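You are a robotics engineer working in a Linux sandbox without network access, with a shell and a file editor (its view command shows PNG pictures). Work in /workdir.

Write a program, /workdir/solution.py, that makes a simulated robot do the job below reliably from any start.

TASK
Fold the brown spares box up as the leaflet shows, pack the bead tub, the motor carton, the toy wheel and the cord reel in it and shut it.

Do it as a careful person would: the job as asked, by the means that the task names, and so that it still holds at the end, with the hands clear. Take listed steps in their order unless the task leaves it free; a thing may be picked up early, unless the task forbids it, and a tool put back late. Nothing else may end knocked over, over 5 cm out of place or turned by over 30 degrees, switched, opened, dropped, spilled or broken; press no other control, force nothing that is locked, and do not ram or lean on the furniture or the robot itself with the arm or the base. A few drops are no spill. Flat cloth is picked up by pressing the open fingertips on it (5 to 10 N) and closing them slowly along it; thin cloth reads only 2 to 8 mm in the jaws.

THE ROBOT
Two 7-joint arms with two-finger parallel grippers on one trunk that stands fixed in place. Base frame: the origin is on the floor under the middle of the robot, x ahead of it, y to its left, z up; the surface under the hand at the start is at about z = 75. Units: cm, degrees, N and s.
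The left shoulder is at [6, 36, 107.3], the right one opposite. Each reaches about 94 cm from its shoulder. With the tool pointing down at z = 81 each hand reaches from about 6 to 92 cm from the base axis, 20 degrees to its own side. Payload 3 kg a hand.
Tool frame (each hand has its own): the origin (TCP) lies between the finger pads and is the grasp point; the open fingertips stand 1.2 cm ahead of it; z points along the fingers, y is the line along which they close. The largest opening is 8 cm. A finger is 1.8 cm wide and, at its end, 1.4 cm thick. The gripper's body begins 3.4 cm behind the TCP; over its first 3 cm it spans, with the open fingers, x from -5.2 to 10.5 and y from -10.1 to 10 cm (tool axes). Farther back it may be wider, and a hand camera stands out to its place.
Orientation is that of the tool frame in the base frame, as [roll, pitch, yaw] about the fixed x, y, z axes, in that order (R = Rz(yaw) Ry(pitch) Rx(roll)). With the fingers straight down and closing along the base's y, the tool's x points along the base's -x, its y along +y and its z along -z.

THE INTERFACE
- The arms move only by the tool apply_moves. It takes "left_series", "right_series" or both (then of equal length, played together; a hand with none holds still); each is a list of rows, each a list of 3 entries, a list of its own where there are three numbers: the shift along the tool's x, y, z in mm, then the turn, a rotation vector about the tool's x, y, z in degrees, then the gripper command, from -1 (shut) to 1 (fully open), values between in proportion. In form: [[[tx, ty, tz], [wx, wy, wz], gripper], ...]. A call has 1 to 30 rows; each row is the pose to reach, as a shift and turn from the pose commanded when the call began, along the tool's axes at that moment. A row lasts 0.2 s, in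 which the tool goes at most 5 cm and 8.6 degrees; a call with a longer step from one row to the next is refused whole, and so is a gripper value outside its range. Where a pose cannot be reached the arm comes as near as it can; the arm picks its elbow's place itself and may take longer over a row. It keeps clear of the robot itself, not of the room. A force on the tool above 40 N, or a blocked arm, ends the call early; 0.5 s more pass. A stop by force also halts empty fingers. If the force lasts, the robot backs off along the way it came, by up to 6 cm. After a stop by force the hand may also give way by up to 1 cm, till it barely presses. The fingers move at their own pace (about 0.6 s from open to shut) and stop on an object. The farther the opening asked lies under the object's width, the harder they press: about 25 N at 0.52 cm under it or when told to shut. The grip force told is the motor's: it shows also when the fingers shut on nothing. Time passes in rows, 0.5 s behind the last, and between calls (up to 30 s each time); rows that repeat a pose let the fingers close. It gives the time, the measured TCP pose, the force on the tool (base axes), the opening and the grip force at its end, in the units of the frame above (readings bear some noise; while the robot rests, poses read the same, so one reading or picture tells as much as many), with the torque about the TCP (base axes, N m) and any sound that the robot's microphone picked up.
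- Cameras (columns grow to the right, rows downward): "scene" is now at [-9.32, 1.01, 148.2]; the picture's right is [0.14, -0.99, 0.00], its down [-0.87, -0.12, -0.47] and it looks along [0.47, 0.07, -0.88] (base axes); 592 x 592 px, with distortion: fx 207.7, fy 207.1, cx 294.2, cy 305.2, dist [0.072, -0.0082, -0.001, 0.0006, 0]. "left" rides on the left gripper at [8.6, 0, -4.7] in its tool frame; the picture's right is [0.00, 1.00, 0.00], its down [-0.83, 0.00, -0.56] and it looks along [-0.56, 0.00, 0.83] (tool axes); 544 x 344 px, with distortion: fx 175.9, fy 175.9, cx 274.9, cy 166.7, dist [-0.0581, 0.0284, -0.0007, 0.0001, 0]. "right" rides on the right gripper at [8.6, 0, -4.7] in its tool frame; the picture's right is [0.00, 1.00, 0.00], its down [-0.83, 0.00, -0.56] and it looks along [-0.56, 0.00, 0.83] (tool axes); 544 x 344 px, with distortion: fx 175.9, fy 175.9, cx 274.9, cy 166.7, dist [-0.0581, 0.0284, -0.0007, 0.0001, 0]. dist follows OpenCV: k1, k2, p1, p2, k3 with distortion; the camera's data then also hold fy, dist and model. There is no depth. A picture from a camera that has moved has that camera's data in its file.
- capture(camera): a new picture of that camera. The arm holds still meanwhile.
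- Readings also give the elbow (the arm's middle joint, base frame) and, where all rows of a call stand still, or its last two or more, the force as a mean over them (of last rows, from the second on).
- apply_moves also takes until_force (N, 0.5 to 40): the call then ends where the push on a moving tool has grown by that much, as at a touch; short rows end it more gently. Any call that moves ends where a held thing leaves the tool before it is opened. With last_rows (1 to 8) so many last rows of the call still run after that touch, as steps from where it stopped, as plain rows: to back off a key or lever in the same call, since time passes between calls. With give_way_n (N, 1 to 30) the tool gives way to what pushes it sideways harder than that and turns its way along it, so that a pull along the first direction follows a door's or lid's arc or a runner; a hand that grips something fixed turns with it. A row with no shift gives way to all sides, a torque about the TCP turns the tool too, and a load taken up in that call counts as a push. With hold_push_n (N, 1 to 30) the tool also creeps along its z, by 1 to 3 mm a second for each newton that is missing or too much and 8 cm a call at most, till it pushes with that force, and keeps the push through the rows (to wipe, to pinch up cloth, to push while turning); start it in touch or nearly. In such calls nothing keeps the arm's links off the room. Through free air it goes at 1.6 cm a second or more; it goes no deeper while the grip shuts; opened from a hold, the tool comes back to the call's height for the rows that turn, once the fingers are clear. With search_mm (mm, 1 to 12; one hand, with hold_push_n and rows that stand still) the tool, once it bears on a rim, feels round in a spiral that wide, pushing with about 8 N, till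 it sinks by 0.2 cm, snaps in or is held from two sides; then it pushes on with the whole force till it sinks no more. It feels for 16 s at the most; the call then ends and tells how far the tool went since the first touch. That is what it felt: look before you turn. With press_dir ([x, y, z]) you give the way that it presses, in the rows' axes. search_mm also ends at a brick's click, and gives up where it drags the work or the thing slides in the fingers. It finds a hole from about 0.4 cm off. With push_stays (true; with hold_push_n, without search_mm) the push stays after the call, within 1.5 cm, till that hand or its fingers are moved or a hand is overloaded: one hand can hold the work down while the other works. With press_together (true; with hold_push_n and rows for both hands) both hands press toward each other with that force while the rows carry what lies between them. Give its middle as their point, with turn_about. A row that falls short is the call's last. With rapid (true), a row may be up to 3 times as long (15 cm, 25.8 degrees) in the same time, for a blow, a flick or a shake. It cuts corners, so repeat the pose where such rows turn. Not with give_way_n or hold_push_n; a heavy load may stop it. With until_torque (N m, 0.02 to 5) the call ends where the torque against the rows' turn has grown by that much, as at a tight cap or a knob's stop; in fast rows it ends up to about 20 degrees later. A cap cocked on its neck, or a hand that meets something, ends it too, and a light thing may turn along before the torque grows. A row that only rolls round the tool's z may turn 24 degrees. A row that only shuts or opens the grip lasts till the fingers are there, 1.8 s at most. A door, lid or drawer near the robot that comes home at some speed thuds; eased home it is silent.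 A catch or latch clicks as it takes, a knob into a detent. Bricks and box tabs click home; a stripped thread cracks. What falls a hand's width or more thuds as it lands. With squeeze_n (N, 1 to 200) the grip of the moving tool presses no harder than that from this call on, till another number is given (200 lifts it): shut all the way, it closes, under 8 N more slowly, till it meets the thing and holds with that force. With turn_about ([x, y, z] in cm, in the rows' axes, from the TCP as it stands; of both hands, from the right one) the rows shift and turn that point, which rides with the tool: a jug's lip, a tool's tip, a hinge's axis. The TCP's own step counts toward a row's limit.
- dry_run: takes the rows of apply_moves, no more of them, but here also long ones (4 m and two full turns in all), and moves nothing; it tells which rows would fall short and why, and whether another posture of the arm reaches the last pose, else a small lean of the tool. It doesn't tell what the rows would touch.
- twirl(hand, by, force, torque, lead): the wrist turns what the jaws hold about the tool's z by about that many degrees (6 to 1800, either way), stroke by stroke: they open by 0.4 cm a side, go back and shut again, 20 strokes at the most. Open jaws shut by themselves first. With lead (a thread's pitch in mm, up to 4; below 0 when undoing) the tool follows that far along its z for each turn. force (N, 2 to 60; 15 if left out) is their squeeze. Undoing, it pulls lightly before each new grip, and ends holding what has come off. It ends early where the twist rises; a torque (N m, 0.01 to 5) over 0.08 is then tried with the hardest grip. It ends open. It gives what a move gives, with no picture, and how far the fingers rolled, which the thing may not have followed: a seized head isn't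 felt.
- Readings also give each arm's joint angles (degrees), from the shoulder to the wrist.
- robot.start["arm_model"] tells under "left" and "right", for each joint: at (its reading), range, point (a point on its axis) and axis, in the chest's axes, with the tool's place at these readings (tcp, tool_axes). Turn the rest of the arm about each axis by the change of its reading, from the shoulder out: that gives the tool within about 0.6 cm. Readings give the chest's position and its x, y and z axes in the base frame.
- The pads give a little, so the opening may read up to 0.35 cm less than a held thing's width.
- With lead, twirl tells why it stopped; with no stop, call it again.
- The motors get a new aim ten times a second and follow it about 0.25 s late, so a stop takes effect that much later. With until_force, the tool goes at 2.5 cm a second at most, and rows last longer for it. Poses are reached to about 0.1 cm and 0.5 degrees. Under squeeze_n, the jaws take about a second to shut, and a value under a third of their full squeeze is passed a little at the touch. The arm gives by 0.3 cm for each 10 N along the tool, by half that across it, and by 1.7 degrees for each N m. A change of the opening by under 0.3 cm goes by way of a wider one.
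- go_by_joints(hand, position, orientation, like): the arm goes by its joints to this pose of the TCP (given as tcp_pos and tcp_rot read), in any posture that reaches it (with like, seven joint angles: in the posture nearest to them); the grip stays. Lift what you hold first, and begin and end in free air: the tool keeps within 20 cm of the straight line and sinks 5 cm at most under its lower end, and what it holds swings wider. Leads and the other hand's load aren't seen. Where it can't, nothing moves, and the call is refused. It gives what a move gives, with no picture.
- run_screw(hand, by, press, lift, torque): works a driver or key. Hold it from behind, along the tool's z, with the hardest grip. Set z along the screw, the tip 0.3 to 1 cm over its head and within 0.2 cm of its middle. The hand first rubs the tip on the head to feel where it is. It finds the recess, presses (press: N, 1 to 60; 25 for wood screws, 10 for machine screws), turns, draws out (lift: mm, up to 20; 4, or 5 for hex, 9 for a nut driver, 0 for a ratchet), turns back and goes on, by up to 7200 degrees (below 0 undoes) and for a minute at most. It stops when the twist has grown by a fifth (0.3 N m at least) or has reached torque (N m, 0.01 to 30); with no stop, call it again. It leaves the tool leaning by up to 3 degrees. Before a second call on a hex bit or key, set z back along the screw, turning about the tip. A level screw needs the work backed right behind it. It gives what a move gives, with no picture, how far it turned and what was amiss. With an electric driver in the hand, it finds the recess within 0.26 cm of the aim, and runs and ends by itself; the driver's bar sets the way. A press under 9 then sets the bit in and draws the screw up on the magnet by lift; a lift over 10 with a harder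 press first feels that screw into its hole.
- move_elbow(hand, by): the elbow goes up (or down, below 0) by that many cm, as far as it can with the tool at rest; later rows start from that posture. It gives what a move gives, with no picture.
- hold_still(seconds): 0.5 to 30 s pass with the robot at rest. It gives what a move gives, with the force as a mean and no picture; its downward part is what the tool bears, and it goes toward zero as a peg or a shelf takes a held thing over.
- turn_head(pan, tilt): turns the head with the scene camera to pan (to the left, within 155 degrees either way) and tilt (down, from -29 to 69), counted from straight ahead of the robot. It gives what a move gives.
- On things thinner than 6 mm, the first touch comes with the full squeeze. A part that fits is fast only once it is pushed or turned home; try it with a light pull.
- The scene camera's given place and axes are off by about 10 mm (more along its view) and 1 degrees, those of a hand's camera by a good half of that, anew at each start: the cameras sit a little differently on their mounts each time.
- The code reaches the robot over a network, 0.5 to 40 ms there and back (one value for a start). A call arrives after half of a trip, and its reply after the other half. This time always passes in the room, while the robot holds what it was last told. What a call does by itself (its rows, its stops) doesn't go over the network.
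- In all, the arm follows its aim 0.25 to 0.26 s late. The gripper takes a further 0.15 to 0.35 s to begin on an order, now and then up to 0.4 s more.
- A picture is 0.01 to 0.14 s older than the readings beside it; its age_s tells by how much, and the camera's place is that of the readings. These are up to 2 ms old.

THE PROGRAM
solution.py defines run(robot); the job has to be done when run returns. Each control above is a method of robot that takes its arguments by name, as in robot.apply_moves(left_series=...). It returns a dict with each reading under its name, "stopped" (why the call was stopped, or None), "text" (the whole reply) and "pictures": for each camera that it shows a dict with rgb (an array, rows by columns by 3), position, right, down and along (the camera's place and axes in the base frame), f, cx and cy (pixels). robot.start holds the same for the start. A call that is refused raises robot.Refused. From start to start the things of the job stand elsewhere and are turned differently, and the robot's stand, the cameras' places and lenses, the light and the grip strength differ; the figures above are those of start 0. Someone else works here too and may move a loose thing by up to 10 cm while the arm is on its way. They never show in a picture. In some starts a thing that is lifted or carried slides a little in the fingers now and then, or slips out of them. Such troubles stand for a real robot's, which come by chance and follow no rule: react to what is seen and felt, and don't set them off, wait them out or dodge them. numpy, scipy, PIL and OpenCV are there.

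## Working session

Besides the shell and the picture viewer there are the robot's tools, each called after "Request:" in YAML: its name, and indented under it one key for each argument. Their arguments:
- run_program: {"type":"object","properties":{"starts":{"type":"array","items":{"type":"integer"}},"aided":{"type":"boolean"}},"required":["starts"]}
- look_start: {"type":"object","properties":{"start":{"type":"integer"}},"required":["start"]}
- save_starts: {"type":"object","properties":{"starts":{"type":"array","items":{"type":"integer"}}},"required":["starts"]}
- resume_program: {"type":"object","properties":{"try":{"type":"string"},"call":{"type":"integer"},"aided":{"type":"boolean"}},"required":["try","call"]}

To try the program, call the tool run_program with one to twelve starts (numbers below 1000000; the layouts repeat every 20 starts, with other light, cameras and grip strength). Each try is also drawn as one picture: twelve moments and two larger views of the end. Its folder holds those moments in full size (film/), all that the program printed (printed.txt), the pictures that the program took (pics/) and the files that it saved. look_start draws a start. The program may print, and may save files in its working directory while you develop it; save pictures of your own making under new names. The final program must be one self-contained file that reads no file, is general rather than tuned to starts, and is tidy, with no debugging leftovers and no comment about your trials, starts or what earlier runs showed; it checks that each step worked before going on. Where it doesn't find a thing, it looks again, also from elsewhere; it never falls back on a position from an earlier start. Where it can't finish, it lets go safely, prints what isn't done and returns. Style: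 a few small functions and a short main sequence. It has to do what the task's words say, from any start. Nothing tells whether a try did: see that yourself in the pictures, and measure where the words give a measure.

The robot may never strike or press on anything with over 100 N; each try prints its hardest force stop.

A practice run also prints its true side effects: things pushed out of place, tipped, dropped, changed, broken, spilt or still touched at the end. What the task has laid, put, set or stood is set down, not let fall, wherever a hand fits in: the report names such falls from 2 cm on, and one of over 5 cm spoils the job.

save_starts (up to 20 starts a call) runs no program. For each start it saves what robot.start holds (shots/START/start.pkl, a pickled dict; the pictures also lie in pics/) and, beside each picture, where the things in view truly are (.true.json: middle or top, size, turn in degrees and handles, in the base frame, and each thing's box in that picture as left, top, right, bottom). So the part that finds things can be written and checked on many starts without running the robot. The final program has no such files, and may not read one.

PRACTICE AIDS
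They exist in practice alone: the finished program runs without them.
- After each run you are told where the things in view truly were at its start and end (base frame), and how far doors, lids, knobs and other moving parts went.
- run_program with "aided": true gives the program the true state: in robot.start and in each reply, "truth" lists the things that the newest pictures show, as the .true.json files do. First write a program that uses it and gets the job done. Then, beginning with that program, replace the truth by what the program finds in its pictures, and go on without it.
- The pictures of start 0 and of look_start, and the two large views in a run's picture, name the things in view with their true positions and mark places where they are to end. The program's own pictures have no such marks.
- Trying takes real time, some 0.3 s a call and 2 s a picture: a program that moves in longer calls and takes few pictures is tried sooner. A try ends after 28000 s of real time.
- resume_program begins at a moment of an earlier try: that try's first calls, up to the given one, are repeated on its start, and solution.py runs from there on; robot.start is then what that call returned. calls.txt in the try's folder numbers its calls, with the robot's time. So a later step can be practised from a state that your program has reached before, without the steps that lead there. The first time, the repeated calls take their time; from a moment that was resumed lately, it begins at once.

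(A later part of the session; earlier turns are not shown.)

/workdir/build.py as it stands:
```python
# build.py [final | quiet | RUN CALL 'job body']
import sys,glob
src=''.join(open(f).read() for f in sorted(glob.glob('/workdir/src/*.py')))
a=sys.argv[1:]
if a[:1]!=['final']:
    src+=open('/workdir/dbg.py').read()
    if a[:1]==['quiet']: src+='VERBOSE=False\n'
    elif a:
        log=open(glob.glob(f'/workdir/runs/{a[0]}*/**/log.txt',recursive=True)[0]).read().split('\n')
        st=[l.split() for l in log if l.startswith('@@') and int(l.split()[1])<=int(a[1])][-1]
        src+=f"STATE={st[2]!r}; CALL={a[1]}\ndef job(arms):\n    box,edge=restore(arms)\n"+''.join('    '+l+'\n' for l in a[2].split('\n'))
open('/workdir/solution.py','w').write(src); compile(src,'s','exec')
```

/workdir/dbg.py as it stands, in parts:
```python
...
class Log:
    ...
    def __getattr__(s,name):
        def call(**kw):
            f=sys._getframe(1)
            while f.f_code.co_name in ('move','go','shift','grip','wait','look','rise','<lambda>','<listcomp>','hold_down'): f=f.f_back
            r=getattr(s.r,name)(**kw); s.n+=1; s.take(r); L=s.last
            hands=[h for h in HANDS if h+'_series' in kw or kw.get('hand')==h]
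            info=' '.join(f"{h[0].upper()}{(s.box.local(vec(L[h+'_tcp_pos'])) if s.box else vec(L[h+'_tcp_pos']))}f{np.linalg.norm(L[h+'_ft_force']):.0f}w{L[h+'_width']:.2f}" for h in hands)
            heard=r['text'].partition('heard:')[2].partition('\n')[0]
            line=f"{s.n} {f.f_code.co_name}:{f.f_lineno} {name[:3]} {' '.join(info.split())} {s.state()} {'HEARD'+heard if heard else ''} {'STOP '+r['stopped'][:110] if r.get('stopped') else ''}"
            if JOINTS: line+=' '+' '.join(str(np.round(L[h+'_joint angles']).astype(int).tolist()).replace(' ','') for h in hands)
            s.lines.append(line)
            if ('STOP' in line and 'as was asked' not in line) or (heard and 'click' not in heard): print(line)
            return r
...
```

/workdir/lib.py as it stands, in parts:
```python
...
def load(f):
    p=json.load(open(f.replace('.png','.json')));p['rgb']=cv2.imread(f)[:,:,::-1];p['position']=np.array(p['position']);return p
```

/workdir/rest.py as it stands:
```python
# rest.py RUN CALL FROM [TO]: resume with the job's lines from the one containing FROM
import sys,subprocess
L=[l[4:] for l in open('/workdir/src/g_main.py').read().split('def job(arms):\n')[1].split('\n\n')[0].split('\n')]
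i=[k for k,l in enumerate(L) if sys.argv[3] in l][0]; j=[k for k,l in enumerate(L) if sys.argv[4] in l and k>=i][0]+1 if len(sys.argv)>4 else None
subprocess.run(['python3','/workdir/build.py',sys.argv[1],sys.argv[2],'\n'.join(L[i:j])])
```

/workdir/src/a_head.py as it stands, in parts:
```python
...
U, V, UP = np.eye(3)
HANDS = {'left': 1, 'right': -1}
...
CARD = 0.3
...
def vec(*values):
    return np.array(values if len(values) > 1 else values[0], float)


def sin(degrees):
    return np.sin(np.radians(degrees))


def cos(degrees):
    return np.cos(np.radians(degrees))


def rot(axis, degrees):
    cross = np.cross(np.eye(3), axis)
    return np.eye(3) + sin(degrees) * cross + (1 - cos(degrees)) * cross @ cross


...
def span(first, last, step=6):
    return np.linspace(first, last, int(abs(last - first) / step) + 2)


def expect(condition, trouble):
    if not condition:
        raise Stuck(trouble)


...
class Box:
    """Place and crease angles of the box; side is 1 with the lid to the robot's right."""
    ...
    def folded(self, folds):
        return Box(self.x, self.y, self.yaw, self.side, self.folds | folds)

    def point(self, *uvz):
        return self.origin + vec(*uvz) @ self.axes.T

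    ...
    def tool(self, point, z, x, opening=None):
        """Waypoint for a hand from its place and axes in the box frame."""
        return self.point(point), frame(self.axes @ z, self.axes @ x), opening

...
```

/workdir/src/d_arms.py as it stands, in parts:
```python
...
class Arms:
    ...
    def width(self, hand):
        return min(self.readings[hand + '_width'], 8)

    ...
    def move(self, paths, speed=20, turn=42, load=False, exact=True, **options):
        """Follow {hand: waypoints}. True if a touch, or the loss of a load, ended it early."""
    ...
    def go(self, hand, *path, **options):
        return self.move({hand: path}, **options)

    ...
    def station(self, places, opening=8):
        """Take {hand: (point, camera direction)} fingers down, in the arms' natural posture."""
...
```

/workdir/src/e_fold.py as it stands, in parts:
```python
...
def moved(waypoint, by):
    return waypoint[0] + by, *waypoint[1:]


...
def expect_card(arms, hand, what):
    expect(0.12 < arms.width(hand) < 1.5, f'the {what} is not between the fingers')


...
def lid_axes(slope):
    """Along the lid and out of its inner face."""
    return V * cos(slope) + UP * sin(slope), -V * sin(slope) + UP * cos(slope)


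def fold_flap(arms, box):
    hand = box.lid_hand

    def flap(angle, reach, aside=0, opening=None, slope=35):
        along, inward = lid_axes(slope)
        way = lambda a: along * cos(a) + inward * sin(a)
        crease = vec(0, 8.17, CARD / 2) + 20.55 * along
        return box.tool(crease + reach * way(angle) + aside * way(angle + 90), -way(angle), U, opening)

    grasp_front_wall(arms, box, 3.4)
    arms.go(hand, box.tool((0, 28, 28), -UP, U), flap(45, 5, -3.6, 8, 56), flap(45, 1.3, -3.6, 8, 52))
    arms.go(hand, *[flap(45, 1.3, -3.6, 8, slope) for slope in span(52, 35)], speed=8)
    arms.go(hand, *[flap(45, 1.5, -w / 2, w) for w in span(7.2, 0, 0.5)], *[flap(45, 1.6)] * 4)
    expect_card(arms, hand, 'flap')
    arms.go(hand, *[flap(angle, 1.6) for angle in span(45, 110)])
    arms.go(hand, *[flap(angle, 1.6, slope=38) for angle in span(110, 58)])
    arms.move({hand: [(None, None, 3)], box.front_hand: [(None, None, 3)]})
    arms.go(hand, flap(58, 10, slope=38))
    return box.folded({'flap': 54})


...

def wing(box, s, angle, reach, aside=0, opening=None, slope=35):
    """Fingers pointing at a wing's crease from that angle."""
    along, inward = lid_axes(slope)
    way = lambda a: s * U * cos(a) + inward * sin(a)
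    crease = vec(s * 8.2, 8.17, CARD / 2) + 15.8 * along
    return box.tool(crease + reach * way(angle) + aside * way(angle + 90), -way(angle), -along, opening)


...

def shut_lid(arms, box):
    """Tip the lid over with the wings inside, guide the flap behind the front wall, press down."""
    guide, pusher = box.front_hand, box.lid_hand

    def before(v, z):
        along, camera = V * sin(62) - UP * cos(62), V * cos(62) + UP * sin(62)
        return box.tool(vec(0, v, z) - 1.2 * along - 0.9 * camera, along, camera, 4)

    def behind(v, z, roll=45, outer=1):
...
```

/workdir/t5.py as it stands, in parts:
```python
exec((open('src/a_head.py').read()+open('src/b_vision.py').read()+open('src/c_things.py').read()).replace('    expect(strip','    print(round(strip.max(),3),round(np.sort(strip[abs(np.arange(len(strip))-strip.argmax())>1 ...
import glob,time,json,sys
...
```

```bash
cd /workdir; python3 - <<'E'
s=open('src/e_fold.py').read()
s=s.replace('''    arms.go(hand, *[flap(angle, 1.6, slope=38) for angle in span(110, 58)])
    arms.move({hand: [(None, None, 3)], box.front_hand: [(None, None, 3)]})
    arms.go(hand, flap(58, 10, slope=38))
    return box.folded({'flap': 54})''','''    arms.go(hand, *[flap(angle, 1.6, slope=38) for angle in span(110, 55)])
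    arms.go(hand, *[flap(55, 1.6, slope=slope) for slope in [*span(38, 80), *span(80, 48)]], speed=14)
    arms.move({hand: [(None, None, 3)], box.front_hand: [(None, None, 3)]})
    arms.go(hand, flap(55, 9, slope=48))
    return box.folded({'back': 41, 'flap': 54})''')
i=s.index('def wing(box'); j=s.index('def shut_lid')
s=s[:i]+'''def wing(box, s, angle, reach, aside=0, opening=None, slope=47):
    """Fingers pointing at a wing's crease from that angle."""
    along, inward = lid_axes(slope)
    way = lambda a: s * U * cos(a) + inward * sin(a)
    crease = vec(s * 8.2, 8.17, CARD / 2) + 15.8 * along
    return box.tool(crease + reach * way(angle) + aside * way(angle + 90), -way(angle), -along, opening)


def fold_wings(arms, box):
    """Swing each wing in while the other hand holds the lid, then press it flat to set the crease."""
    hands = {1: box.lid_hand, -1: box.front_hand}
    both = lambda path, **options: arms.move({hand: path(s) for s, hand in hands.items()}, **options)
    jaw = lambda s, reach, aside, gap, angle=-2: wing(box, s, angle, reach + 1.2, aside - gap / 2, gap)
    beside = lambda s: {hands[s]: (box.point(s * 24, 10, 26), -U)}
    slope = box.folds['back'] + box.folds['lid'] * 2 / 3 - 2
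    arms.station(beside(1) | beside(-1))
    both(lambda s: [wing(box, s, 45, reach, -3.6, 8, slope + 8) for reach in (6, 1.3)])
    both(lambda s: [wing(box, s, 45, 1.3, -3.6, 8, slope)], speed=6)
    both(lambda s: [wing(box, s, 45, 1.5, -w / 2, w, slope) for w in [*span(7.2, 0, 0.5), 0, 0, 0, 0]])
    for s, hand in hands.items():
        expect_card(arms, hand, 'wing')
    both(lambda s: [wing(box, s, 45, 1.6)], speed=6)
    for s, hand in hands.items():
        arms.go(hand, *[wing(box, s, angle, 1.6) for angle in [*span(45, 112), *span(112, 50)]])
    for s, hand in hands.items():
        arms.go(hand, *[jaw(s, 0.4, 1.7, 3.4, 50)] * 4, jaw(s, 7, 1.7, 3.4, 50), speed=12)
        arms.station(beside(s), 4.2)
        arms.go(hand, jaw(s, 9, 1.5, 4.2, 30), jaw(s, 5, 0.5, 4.2))
        arms.go(hand, jaw(s, 2.4, 0.5, 4.2), jaw(s, 1.5, 1.4, 4.2), jaw(s, 0.2, 2.2, 4.2),
                jaw(s, -1, 2.3, 4.2), jaw(s, -2.5, 2, 3.6), speed=3)
        arms.go(hand, *[(jaw(s, -2.5, 2 - 1.6 * k, 3.6 - 2.8 * k)[0], None, 0)
                        for k in (0, 0, 0.25, 0.5, 0.75, 1, 1, 1)], squeeze_n=20)
        expect(0.42 < arms.width(hand) < 1, 'a wing is not folded flat between the fingers')
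    both(lambda s: [(jaw(s, -2.5, 0.4 + 5 * k, 0.8 + 5.7 * k)[0], None, 6.5)
                    for k in (0, 0.3, 0.6, 1, 1, 1)], squeeze_n=200)
    both(lambda s: [jaw(s, 5, 5.4, 6.5)], speed=6)
    both(lambda s: [moved(jaw(s, 9, 5.4, 6.5), 4 * UP)])
    return box.folded({('wing', 1): 98, ('wing', -1): 98})


'''+s[j:]
open('src/e_fold.py','w').write(s)
s=open('dbg.py').read()
s=s.replace("if ('STOP' in line and 'as was asked' not in line)","if ('STOP' in line and 'as was asked' not in line and not ('left the tool' in line and 'set_down' not in line))")
open('dbg.py','w').write(s)
E
cat > lg.sh <<'E'
#!/bin/bash
# lg.sh RUN [from [to]] : the log without the looking calls
grep -v '^@@' /workdir/runs/$1*/log.txt | grep -v " overlook:\| station:" | awk -v a=${2:-0} -v b=${3:-9999} '{n=($1=="##"||$1=="!!")?n:$1} n>=a&&n<=b' | sed 's/ app / /; s/STOP stopped in/STOP/; s/the force on the tool changed by as.*/touch/; s/  */ /g' | cut -c1-${W:-210}
E
chmod +x lg.sh; python3 rest.py 062 223 fold_flap
```

```text
(no output)
```

Request:
resume_program:
  try: "062_start39"
  call: 223
  aided: true

```text
start 39: the program ran to its end; ended at 460 s after 10 calls; force stops 0; side effects: spares front is still touched; spares inner is still touched; spares flap is still touched; picture: runs/063_start39/film.png
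truly, at the start (base frame, cm): brown spares box middle [43.0, 5.1, 75.1], turned 178.0 degrees; bead tub middle [36.4, 36.9, 76.3], turned -175.0 degrees; brown spares box inside top [43.0, 4.9, 75.3], turned 178.0 degrees; motor carton middle [49.3, 29.8, 76.3], turned 25.0 degrees; toy wheel middle [61.5, -30.0, 76.0], turned -68.0 degrees; cord reel middle [35.8, -35.2, 76.3], turned -31.0 degrees; brown spares box left lid wing middle [52.6, -16.7, 75.1], turned to 0.0 degrees (shut 90.0, open 0.0); brown spares box left back ear middle [54.0, -6.0, 75.1], turned to 0.0 degrees (shut 90.0, open 0.0); brown spares box lid middle [42.4, -16.1, 75.1], turned to 0.0 degrees (shut 90.0, open 0.0); brown spares box inner wall middle [43.4, 21.8, 75.1], turned to -0.0 degrees (shut 90.0, open 0.0); brown spares box wall top middle [43.3, 18.9, 75.1], turned to -0.0 degrees (shut 90.0, open 0.0); brown spares box back wall middle [42.7, -5.8, 75.1], turned to -0.0 degrees (shut 90.0, open 0.0); brown spares box left front ear middle [54.5, 15.5, 75.1], turned to -0.0 degrees (shut 90.0, open 0.0); brown spares box front wall middle [43.3, 15.9, 75.1], turned to -0.0 degrees (shut 90.0, open 0.0); brown spares box lid flap middle [42.1, -25.9, 75.1], turned to 0.0 degrees (shut 90.0, open 0.0); brown spares box left side middle [54.3, 4.8, 75.1], turned to -0.0 degrees (shut 90.0, open 0.0)
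truly, at the end (base frame, cm): brown spares box middle [44.0, 5.2, 75.1], turned -177.0 degrees; bead tub middle [36.3, 48.0, 76.3], turned -175.0 degrees; brown spares box inside top [44.0, 5.1, 75.3], turned -177.0 degrees; motor carton middle [48.1, 48.0, 76.3], turned 0.0 degrees; toy wheel middle [56.6, -47.9, 76.0], turned -68.0 degrees; cord reel middle [36.4, -47.9, 76.3], turned -30.0 degrees; brown spares box lid flap middle [44.6, -6.5, 96.7], turned to 51.6 degrees (shut 90.0, open 0.0); brown spares box inner wall middle [43.6, 12.7, 78.0], turned to 104.3 degrees (shut 90.0, open 0.0); brown spares box front wall middle [43.6, 13.4, 77.8], turned to 89.8 degrees (shut 90.0, open 0.0); brown spares box wall top middle [43.6, 13.1, 80.5], turned to 76.0 degrees (shut 90.0, open 0.0); brown spares box left front ear middle [49.4, 13.3, 77.9], turned to 89.6 degrees (shut 90.0, open 0.0); brown spares box right front ear middle [37.8, 12.8, 77.9], turned to 89.6 degrees (shut 90.0, open 0.0); brown spares box lid middle [44.6, -6.6, 87.5], turned to 14.1 degrees (shut 90.0, open 0.0); brown spares box left side middle [52.7, 5.7, 77.8], turned to 88.8 degrees (shut 90.0, open 0.0); brown spares box right side middle [35.3, 4.8, 77.8], turned to 88.8 degrees (shut 90.0, open 0.0); brown spares box left lid wing middle [54.8, -6.1, 87.8], turned to 1.1 degrees (shut 90.0, open 0.0)
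truly, parts that move: brown spares box left lid wing turns from 90 (shut) to 0 (open) degrees: 0 at the start, 0 to 1.3 on the way, 1.1 at the end; brown spares box left back ear turns from 90 (shut) to 0 (open) degrees: 0 at the start, -12 to 151.2 on the way, 88.9 at the end; brown spares box lid turns from 90 (shut) to 0 (open) degrees: 0 at the start, -1.1 to 21.8 on the way, 14.1 at the end; brown spares box inner wall turns from 90 (shut) to 0 (open) degrees: -0 at the start, -0.9 to 125.7 on the way, 104.3 at the end; brown spares box wall top turns from 90 (shut) to 0 (open) degrees: -0 at the start, -0.2 to 80.5 on the way, 76 at the end; brown spares box back wall turns from 90 (shut) to 0 (open) degrees: -0 at the start, -1.2 to 13.1 on the way, -0 at the end; brown spares box left front ear turns from 90 (shut) to 0 (open) degrees: -0 at the start, -11.8 to 151.5 on the way, 89.6 at the end; brown spares box front wall turns from 90 (shut) to 0 (open) degrees: -0 at the start, -0.3 to 90.5 on the way, 89.8 at the end
231 !! the right arm did not reach its pose
  short [ 0.5 -9.4 -4.4] 28.0 231 fold_flap:756 app R[-0. 12.2 21.3]f3w0.29 LID=14 box=[44.0,5.2,75.1],-177,0   [26,15,23,117,-32,84,61] []
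   every row is in reach every row is in reach [23.12, 29.55, 134.35] [18.73, -26.17, 135.72]
Not done: the right arm did not reach its pose
```

```bash
cd /workdir; sed -i 's/\[\*span(38, 80), \*span(80, 48)\]/[*span(38, 70), *span(70, 48)]/' src/e_fold.py; python3 rest.py 062 223 fold_flap
```

```text
(no output)
```

Request:
resume_program:
  try: "062_start39"
  call: 223
  aided: true

```text
start 39: the program ran to its end; ended at 511 s after 39 calls; force stops 0; side effects: spares right dust is still touched; spares left dust is still touched; picture: runs/064_start39/film.png
truly, at the start (base frame, cm): brown spares box middle [43.0, 5.1, 75.1], turned 178.0 degrees; bead tub middle [36.4, 36.9, 76.3], turned -175.0 degrees; brown spares box inside top [43.0, 4.9, 75.3], turned 178.0 degrees; motor carton middle [49.3, 29.8, 76.3], turned 25.0 degrees; toy wheel middle [61.5, -30.0, 76.0], turned -68.0 degrees; cord reel middle [35.8, -35.2, 76.3], turned -31.0 degrees; brown spares box left lid wing middle [52.6, -16.7, 75.1], turned to 0.0 degrees (shut 90.0, open 0.0); brown spares box left back ear middle [54.0, -6.0, 75.1], turned to 0.0 degrees (shut 90.0, open 0.0); brown spares box lid middle [42.4, -16.1, 75.1], turned to 0.0 degrees (shut 90.0, open 0.0); brown spares box inner wall middle [43.4, 21.8, 75.1], turned to -0.0 degrees (shut 90.0, open 0.0); brown spares box wall top middle [43.3, 18.9, 75.1], turned to -0.0 degrees (shut 90.0, open 0.0); brown spares box back wall middle [42.7, -5.8, 75.1], turned to -0.0 degrees (shut 90.0, open 0.0); brown spares box left front ear middle [54.5, 15.5, 75.1], turned to -0.0 degrees (shut 90.0, open 0.0); brown spares box front wall middle [43.3, 15.9, 75.1], turned to -0.0 degrees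 (shut 90.0, open 0.0); brown spares box lid flap middle [42.1, -25.9, 75.1], turned to 0.0 degrees (shut 90.0, open 0.0); brown spares box left side middle [54.3, 4.8, 75.1], turned to -0.0 degrees (shut 90.0, open 0.0)
truly, at the end (base frame, cm): brown spares box middle [34.9, 0.1, 75.3], turned -91.0 degrees; bead tub middle [36.3, 48.0, 76.3], turned -175.0 degrees; brown spares box inside top [35.1, 0.1, 75.5], turned -91.0 degrees; motor carton middle [48.1, 48.0, 76.3], turned 0.0 degrees; toy wheel middle [56.6, -47.9, 76.0], turned -68.0 degrees; cord reel middle [36.4, -47.9, 76.3], turned -30.0 degrees; brown spares box left lid wing middle [51.4, 8.3, 85.8], turned to 83.5 degrees (shut 90.0, open 0.0); brown spares box right lid wing middle [51.4, -9.7, 85.7], turned to 48.6 degrees (shut 90.0, open 0.0); brown spares box lid middle [52.4, -0.1, 84.3], turned to 6.6 degrees (shut 90.0, open 0.0); brown spares box lid flap middle [57.4, -0.2, 92.0], turned to 52.1 degrees (shut 90.0, open 0.0); brown spares box left back ear middle [42.9, 5.8, 78.0], turned to 88.5 degrees (shut 90.0, open 0.0); brown spares box right back ear middle [42.7, -5.8, 78.1], turned to 87.8 degrees (shut 90.0, open 0.0); brown spares box back wall middle [45.1, -0.1, 77.1], turned to 39.2 degrees (shut 90.0, open 0.0); leaflet middle [73.6, 10.3, 88.3], turned -100.0 degrees; brown spares box left side middle [35.1, 8.9, 77.9], turned to 88.8 degrees (shut 90.0, open 0.0); brown spares box right side middle [34.7, -8.5, 78.1], turned to 88.8 degrees (shut 90.0, open 0.0)
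truly, parts that move: brown spares box left lid wing turns from 90 (shut) to 0 (open) degrees: 0 at the start, 0 to 83.5 on the way, 83.5 at the end; brown spares box left back ear turns from 90 (shut) to 0 (open) degrees: 0 at the start, 0 to 89 on the way, 88.5 at the end; brown spares box lid turns from 90 (shut) to 0 (open) degrees: 0 at the start, 0 to 13.7 on the way, 6.6 at the end; brown spares box inner wall turns from 90 (shut) to 0 (open) degrees: -0 at the start, -0 to 106.2 on the way, 105.9 at the end; brown spares box wall top turns from 90 (shut) to 0 (open) degrees: -0 at the start, -0 to 77.1 on the way, 73 at the end; brown spares box back wall turns from 90 (shut) to 0 (open) degrees: -0 at the start, -0 to 40.7 on the way, 39.2 at the end; brown spares box left front ear turns from 90 (shut) to 0 (open) degrees: -0 at the start, -0 to -0 on the way, -0 at the end; brown spares box front wall turns from 90 (shut) to 0 (open) degrees: -0 at the start, -0 to 90.1 on the way, 89.7 at the end
239 at [44.   5.1  2.8] e[-0.  -0.  -0.2] sh0.99 FL52/52
251 at [35.4 -0.3 90.1] e[ 0.  -0.1  0.1] sh0.78 WT80/73 IW100/106
260 !! the left arm did not reach its pose
  short [ 0.4  0.7 -0.2] 32.0 260 fold_wings:796 app L[-8.6 17.6 12.7]f5w0.24 LW=84 box=[34.9,0.1,75.3],-91,1   [100,42,-60,126,164,6,-108] []
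   every row is in reach every row is in reach [8.73, 10.88, 128.1] [3.58, -5.43, 118.61]
Not done: the left arm did not reach its pose
```

```bash
cd /workdir; cat > kin.py <<'E'
exec(''.join(open(f'/workdir/src/{f}.py').read() for f in ('a_head','b_vision','c_things','d_arms','e_fold','f_pack')))
import pickle
np.set_printoptions(precision=0,suppress=True,linewidth=220)
S=pickle.load(open('/workdir/shots/0/start.pkl','rb')); AM=S['arm_model']; CH=vec(S['chest position'])
def fk(h,q):
    m=AM[h]; R=np.eye(3); t=CH.copy(); ax=[];pt=[]
    for i in range(7):
        a=vec(m['axis'][i]); a/=np.linalg.norm(a); p=vec(m['point'][i]); ax.append(R@a); pt.append(R@p+t)
        Q=rot(a,q[i]-m['at'][i]); t=t+R@(p-Q@p); R=R@Q
    P=R@vec(m['tcp'])+t; A=R@vec(m['tool_axes']).T
    J=np.array([np.r_[np.cross(a,P-p)/30,a] for a,p in zip(ax,pt)]).T
    return P,A,J,pt
def ik(h,q,P,A,n=30):
    q=vec(q); rg=vec(AM[h]['range'])
    for _ in range(n):
        p,a,J,_=fk(h,q); e=np.r_[(P-p)/30,Rotation.from_matrix(A@a.T).as_rotvec()]
        if np.linalg.norm(e)<1e-3: break
        e*=min(1,.3/np.linalg.norm(e))
        q=np.clip(q+np.degrees(J.T@np.linalg.solve(J@J.T+1e-4*np.eye(6),e)),rg[:,0]+2,rg[:,1]-2)
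    return q,np.linalg.norm(e)
if __name__=='__main__':
    for h in HANDS: print(h,AM[h]['range']); print(fk(h,S[h+'_joint angles'])[:2])
    # swing from the logged posture
    box=Box(35.4,-.3,90,1); q=[6,22,18,131,122,30,-111]
    for a in list(span(45,112,10))+list(span(112,45,20)):
        q,e=ik('right',q,*wing(box,1,a,1.6,slope=35)[:2]); print(round(a),q,round(e,3),fk('right',q)[3][3])
E
python3 kin.py; ./lg.sh 064 252
```

```text
left [[-164.0, 164.0], [-99.0, 99.0], [-164.0, 164.0], [6.0, 174.0], [-164.0, 164.0], [-33.0, 179.0], [-209.0, 119.0]]
(array([ 43.,  29., 102.]), array([[-1., -0., -0.],
       [-0.,  1.,  0.],
       [ 0.,  0., -1.]]))
right [[-164.0, 164.0], [-99.0, 99.0], [-164.0, 164.0], [6.0, 174.0], [-164.0, 164.0], [-33.0, 179.0], [-209.0, 119.0]]
(array([ 52., -17., 102.]), array([[-1.,  0., -0.],
       [ 0.,  1., -0.],
       [ 0., -0., -1.]]))
45 [   6.   22.   18.  131.  123.   30. -111.] 0.0 [ 25. -31. 134.]
55 [  11.   22.   17.  128.  134.   19. -117.] 0.0 [ 24. -30. 134.]
64 [  20.   23.   10.  123.  151.    8. -130.] 0.0 [ 24. -28. 133.]
74 [  45.   25.  -13.  119.  162.    1. -132.] 0.001 [ 22. -23. 132.]
83 [  65.   32.  -30.  114.  162.   -7. -122.] 0.001 [ 19. -17. 130.]
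93 [  72.   40.  -36.  107.  162.  -17. -115.] 0.001 [ 18. -13. 127.]
102 [  74.   47.  -37.   99.  162.  -28. -111.] 0.001 [ 19. -11. 124.]
112 [  73.   54.  -37.   89.  162.  -31. -110.] 0.198 [ 19.  -9. 120.]
112 [  73.   54.  -37.   89.  162.  -31. -110.] 0.198 [ 19.  -9. 120.]
95 [  73.   42.  -36.  105.  162.  -19. -114.] 0.0 [ 18. -13. 127.]
78 [  60.   29.  -26.  117.  156.   -2. -118.] 0.0 [ 20. -19. 131.]
62 [  37.   22.   -6.  127.  139.   15. -113.] 0.0 [ 22. -25. 134.]
45 [  25.   21.   -1.  132.  123.   36. -107.] 0.0 [ 23. -28. 134.]
255 fold_wings:789 L[-11.6 19.7 11. ]f1w7.98 R[11.6 19.7 11.2]f0w7.98 [42,19,-20,139,138,47,-126] [48,20,-27,139,137,49,-124]
256 fold_wings:790 L[-11.7 21. 9.4]f0w7.98 R[11.7 21. 9.4]f0w7.98 BW=37 [40,23,-20,134,130,45,-114] [47,24,-26,135,129,47,-112]
257 fold_wings:791 L[-9.7 19.3 11.3]f7w0.40 R[ 9.6 19.3 11.3]f8w0.68 BW=35 LW=44 RW=28 box=[35.1,0.0,75.4],-92,2 [43,19,-18,136,132,41,-114] [49,20,-25,137,132,43,-112]
258 fold_wings:794 L[-9.6 18.1 12.4]f6w0.40 R[ 9.7 18.2 12.4]f5w0.67 BW=40 box=[35.0,-0.2,75.4],-92,1 [44,16,-19,139,139,42,-123] [50,17,-26,140,138,45,-121]
259 fold_wings:796 R[ 9.4 18. 12.6]f6w0.26 LID=6 LW=46 RW=49 box=[34.9,-0.1,75.3],-91,1 [110,66,-76,146,153,68,-79]
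260 fold_wings:796 L[-8.6 17.6 12.7]f5w0.24 LW=84 box=[34.9,0.1,75.3],-91,1 [100,42,-60,126,164,6,-108]
!! the left arm did not reach its pose
```

```bash
cd /workdir; cat > k1.py <<'E'
from kin import *
def swivels(h,P,A):
    """postures along the self-motion, from the canonical one"""
    out=[]
    for q1,q3 in ((-60,70),(-30,40),(0,0),(30,-15),(60,-40),(100,-60)):
        for q5,q7 in ((120,-110),(60,-50),(0,0),(-60,60),(120,70),(-120,-120),(60,100)):
            q,e=ik(h,[q1,20,q3,130,q5,40,q7],P,A,80)
            if e<2e-3 and all(abs(q-o).max()>25 for o in out): out.append(q)
    return out
def sim(h,q,path):
    rg=vec(AM[h]['range']); worst=99; mv=0;Q=[]
    for P,A in path:
        q2,e=ik(h,q,P,A); mv=max(mv,abs(q2-q).max()); q=q2; Q.append(q)
        worst=min(worst,(q-rg[:,0]).min(),(rg[:,1]-q).min()) if e<3e-3 else -1
        if worst<0: break
    return worst,mv,Q
if __name__=='__main__':
  for name,box in (('away35',Box(35,0,90,1)),('away55',Box(55,0,90,1)),('toward42',Box(42,0,-90,1)),('toward62',Box(62,0,-90,1))):
    for slope in (35,47):
      for cam in (1,-1):
        s=1 if name[0]=='a' else -1
        W=lambda a,r=1.6: (lambda w:(w[0],w[1]@np.diag([cam,cam,1])))(wing(box,s,a,r,slope=slope))
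        path=[W(a) for a in list(span(45,112))+list(span(112,-2))]; n=len(span(45,112))
        res=[]
        for q in swivels('right',*path[0]):
            w,mv,Q=sim('right',q,path); res.append((w,mv,q,Q[min(n,len(Q))-1],Q[-1],fk('right',q)[3][3]))
        res.sort(key=lambda r:-r[0]+r[1])
        print(name,slope,cam,len(res),sum(r[0]>5 for r in res))
        for r in res[:3]: print('    ',round(r[0]),round(r[1]),*r[2:])
E
python3 k1.py
```

```text
away35 35 1 8 1
     -1 6 [-48.  70.  72. 142.  25. -28. -54.] [-43.  64.  70. 142.  26. -31. -49.] [-43.  64.  70. 142.  26. -31. -49.] [ 32. -53. 116.]
     -1 7 [ -49.   68.   62.  120. -152.    2.  117.] [-15.  38.  56. 124. -91.  66. 107.] [ -44.   95.   63.   92. -162.  -31.  109.] [ 32. -54. 116.]
     -1 7 [-42.  59.  60. 143.  -7. -26. -19.] [-30.  46.  55. 144.   7. -31. -15.] [-30.  46.  55. 144.   7. -31. -15.] [ 32. -50. 120.]
away35 35 -1 8 0
     -1 4 [-48.  73.  75. 141.  32. -29. 117.] [-45.  71.  75. 140.  36. -31. 117.] [-45.  71.  75. 140.  36. -31. 117.] [ 32. -54. 114.]
     -1 8 [ -49.   67.   62.  120. -153.    2.  -63.] [-12.  36.  53. 124. -89.  64. -74.] [ -44.   95.   63.   92. -162.  -31.  -71.] [ 32. -54. 116.]
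     -1 9 [ 59.  25. -35. 134. 126.  45.  81.] [ 69.  47. -28.  97. 149. -31.  81.] [ 69.  47. -28.  97. 149. -31.  81.] [ 20. -22. 133.]
away35 47 1 9 0
     -1 8 [ -62.   81.   69.  131. -157.   16.  100.] [ -30.   61.   78.  132. -114.   96.  114.] [ -50.   95.   64.  101. -161.  -31.   96.] [ 28. -60. 109.]
     -1 8 [  90.   32.  -63.  143.  141.   57. -106.] [ 91.  58. -51. 101. 162. -31. -97.] [ 91.  58. -51. 101. 162. -31. -97.] [ 13. -16. 132.]
     -1 10 [  30.   15.   -5.  140.  139.   41. -126.] [  44.   15.  -13.  135.  162.   23. -142.] [  44.   15.  -13.  135.  162.   23. -142.] [ 20. -29. 136.]
away35 47 -1 6 0
     -1 8 [ -62.   81.   69.  132. -156.   16.  -81.] [ -30.   61.   78.  132. -115.   96.  -67.] [ -50.   94.   64.  101. -161.  -31.  -85.] [ 28. -60. 109.]
     -1 10 [ 29.  15.  -4. 139. 139.  40.  53.] [ 43.  15. -13. 135. 162.  23.  38.] [ 43.  15. -13. 135. 162.  23.  38.] [ 20. -29. 136.]
     -1 12 [-32.  28.  55. 136. 143.  26.  31.] [-14.  20.  41. 135. 162.  23.  23.] [-14.  20.  41. 135. 162.  23.  23.] [ 26. -40. 133.]
away55 35 1 6 3
     25 16 [ 12.  43.   7.  95.  94.  30. -81.] [ 76.  74. -63.  90.  37.  32.  26.] [-11.  70.  25.  70.  73.  76. -80.] [ 33. -29. 125.]
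     23 16 [-16.  53.  44.  97.  67.  11. -76.] [ 75.  73. -62.  91.  34.  31.  27.] [-22.  76.  43.  71.  55.  67. -77.] [ 35. -38. 121.]
     19 13 [ 42.  48. -30.  96. 110.  48. -77.] [ 79.  80. -69.  89.  48.  36.  21.] [ 12.  67. -11.  70. 103.  94. -81.] [ 30. -20. 123.]
away55 35 -1 6 0
     -1 7 [13. 43.  6. 95. 95. 31. 99.] [ 29.  44.  -3.  95.  85.   8. 117.] [ 29.  44.  -3.  95.  85.   8. 117.] [ 33. -29. 125.]
     -1 10 [ 46.  49. -35.  97. 113.  51. 104.] [ 52.  49. -33.  95. 100.  23. 117.] [ 52.  49. -33.  95. 100.  23. 117.] [ 29. -19. 123.]
     -1 13 [ -35.   76.   59.  100.  -45.    4. -171.] [  48.   49.  -27.   91.  -34.   32. -113.] [ -44.   97.   74.   96.  -31.   20. -202.] [ 36. -49. 111.]
away55 47 1 9 2
     -1 9 [  13.   37.    7.  103.  114.   31. -107.] [  54.   64.  -34.   62.  162.  -31. -117.] [  54.   64.  -34.   62.  162.  -31. -117.] [ 31. -29. 127.]
     -1 10 [-36.  74.  74. 105.  57. -14. -97.] [-32.  78.  77. 105.  51. -31. -93.] [-32.  78.  77. 105.  51. -31. -93.] [ 36. -48. 114.]
     5 16 [ 75.  71. -69. 109. 144.  71. -76.] [ 90.  94. -78.  98.  67.  33.  18.] [ 38.  73. -49.  82. 135. 115. -86.] [ 21.  -8. 115.]
away55 47 -1 12 0
     -1 6 [-36.  72.  68. 111.  24. -14. 117.] [-18.  60.  58. 107.  44. -31. 117.] [-18.  60.  58. 107.  44. -31. 117.] [ 36. -48. 114.]
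     -1 9 [ 24.  37.  -6. 103. 117.  37.  76.] [ 52.  63. -29.  63. 153. -31.  69.] [ 52.  63. -29.  63. 153. -31.  69.] [ 30. -26. 127.]
     -1 9 [ -29.   72.   51.   83. -138.  -14.  -79.] [  -6.   49.   44.   97. -102.   64.  -80.] [ -23.   80.   50.   65. -144.  -31.  -74.] [ 37. -46. 112.]
toward42 35 1 6 0
     -1 5 [ -45.  -29.   88.  168.   98.   81. -207.] [ -46.  -48.  102.  139.   49.   90. -173.] [ -46.  -27.   88.  169.   99.   80. -207.] [  1. -20. 135.]
     -1 7 [ 139.  -56. -125.  146. -162.  -21.    5.] [ 162.  -39. -132.  136. -162.  -31.   23.] [ 162.  -39. -132.  136. -162.  -31.   23.] [ 32. -50. 121.]
     -1 7 [ -41.   56.   55.  146. -162.  -21.    5.] [ -14.   38.   47.  136. -162.  -31.   21.] [ -14.   38.   47.  136. -162.  -31.   21.] [ 32. -50. 121.]
toward42 35 -1 8 0
     2 8 [ 19.  -2.  19. 168.  88.  55. -28.] [ 27.  11.  27. 143.   9.  66.  42.] [  5.  30.   9. 170. 104.  92. -74.] [ 11. -31. 139.]
     2 9 [-60.  33.  92. 170.  68.  24. -20.] [-62. -21. 118. 142.  30.  73.  24.] [-76.  75.  51. 170.  71.  23. -72.] [ 22. -47. 134.]
     -1 7 [ 139.  -56. -125.  146. -162.  -21. -175.] [ 162.  -39. -132.  136. -162.  -31. -157.] [ 162.  -39. -132.  136. -162.  -31. -157.] [ 32. -50. 121.]
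toward42 47 1 10 0
     -1 6 [  68.   -0.  -38.  163.   74.   64. -194.] [  78.   16.  -29.  134.   21.   83. -156.] [  65.    4.  -40.  168.   92.   74. -207.] [ 13. -32. 139.]
     -1 6 [ -75.   71.   68.  168.  -35.   30. -121.] [ -28.   56.   76.  134.  -26.   86. -110.] [ -82.   77.   52.  172.  -42.   17. -130.] [ 21. -64. 115.]
     -1 6 [  15.   -0.   15.  163.   75.   65. -194.] [  27.   15.   22.  135.   11.   80. -146.] [  11.    3.   13.  168.   91.   71. -207.] [ 13. -32. 139.]
toward42 47 -1 9 0
     3 6 [ 15.  -0.  15. 163.  75.  65. -14.] [ 27.  15.  22. 135.  11.  80.  34.] [  5.  21.  10. 171. 105.  91. -55.] [ 13. -32. 139.]
     3 7 [-24.  -0.  54. 163.  75.  65. -14.] [ -3.  22.  52. 135.   2.  78.  43.] [-37.  30.  43. 170.  98.  73. -58.] [ 13. -32. 139.]
     3 8 [-66.  34.  88. 166.  48.  36.   2.] [-11.  27.  59. 135.  -3.  78.  47.] [-75.  68.  59. 171.  79.  29. -57.] [ 21. -49. 133.]
toward62 35 1 5 1
     9 6 [ -52.   46.   68.  143.   18.   35. -167.] [  -4.   37.   45.  113.  -19.   83. -133.] [ -76.   90.   61.  151.   29.   18. -200.] [ 27. -51. 127.]
     -1 5 [  63.   24.  -44.  137.   75.   75. -202.] [  81.   38.  -47.  113.   24.   85. -169.] [  56.   24.  -39.  140.   86.   80. -207.] [ 19. -22. 134.]
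     -1 6 [  14.   17.    6.  139.   64.   61. -197.] [  36.   27.    1.  114.    1.   80. -150.] [   8.   19.    8.  141.   76.   65. -207.] [ 22. -31. 135.]
toward62 35 -1 6 4
     28 5 [ 63.  24. -44. 137.  75.  75. -22.] [ 81.  38. -47. 113.  24.  85.  11.] [ 42.  36. -30. 146. 110. 107. -47.] [ 19. -22. 134.]
     29 6 [ 36.  18. -16. 138.  69.  66. -19.] [ 56.  29. -19. 113.  10.  80.  23.] [ 20.  32. -10. 145. 103.  96. -50.] [ 21. -28. 135.]
     29 6 [ 10.  17.  11. 139.  63.  59. -17.] [ 33.  27.   6. 114.  -0.  79.  32.] [ -6.  32.  14. 145.  96.  84. -52.] [ 23. -32. 135.]
toward62 47 1 4 0
     -1 5 [  11.   21.    6.  130.   58.   72. -184.] [  31.   35.    4.  100.    3.   96. -155.] [   1.   24.    9.  142.   89.   80. -207.] [ 24. -32. 134.]
     -1 6 [  57.   28.  -42.  129.   70.   88. -191.] [  70.   44.  -42.   99.   24.  101. -174.] [  47.   31.  -37.  144.  105.  103. -207.] [ 22. -22. 132.]
     -1 8 [ -64.   85.   74.  133.  -32.   54. -121.] [ -19.   67.   70.   97.  -36.  109. -121.] [ -79.   97.   62.  148.  -25.   24. -139.] [ 27. -61. 108.]
toward62 47 -1 4 3
     30 5 [  8.  21.   8. 130.  57.  72.  -4.] [ 29.  35.   6. 100.   2.  96.  26.] [ -5.  28.  13. 144.  97.  84. -35.] [ 25. -32. 134.]
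     29 5 [ 51.  26. -36. 129.  69.  85. -10.] [ 66.  41. -36.  99.  20. 100.   9.] [ 38.  30. -27. 145. 107. 102. -32.] [ 22. -24. 133.]
     29 6 [-37.  34.  55. 133.  36.  56.   9.] [  1.  42.  39. 100. -13.  98.  39.] [-60.  60.  62. 145.  72.  42. -32.] [ 27. -44. 131.]
```

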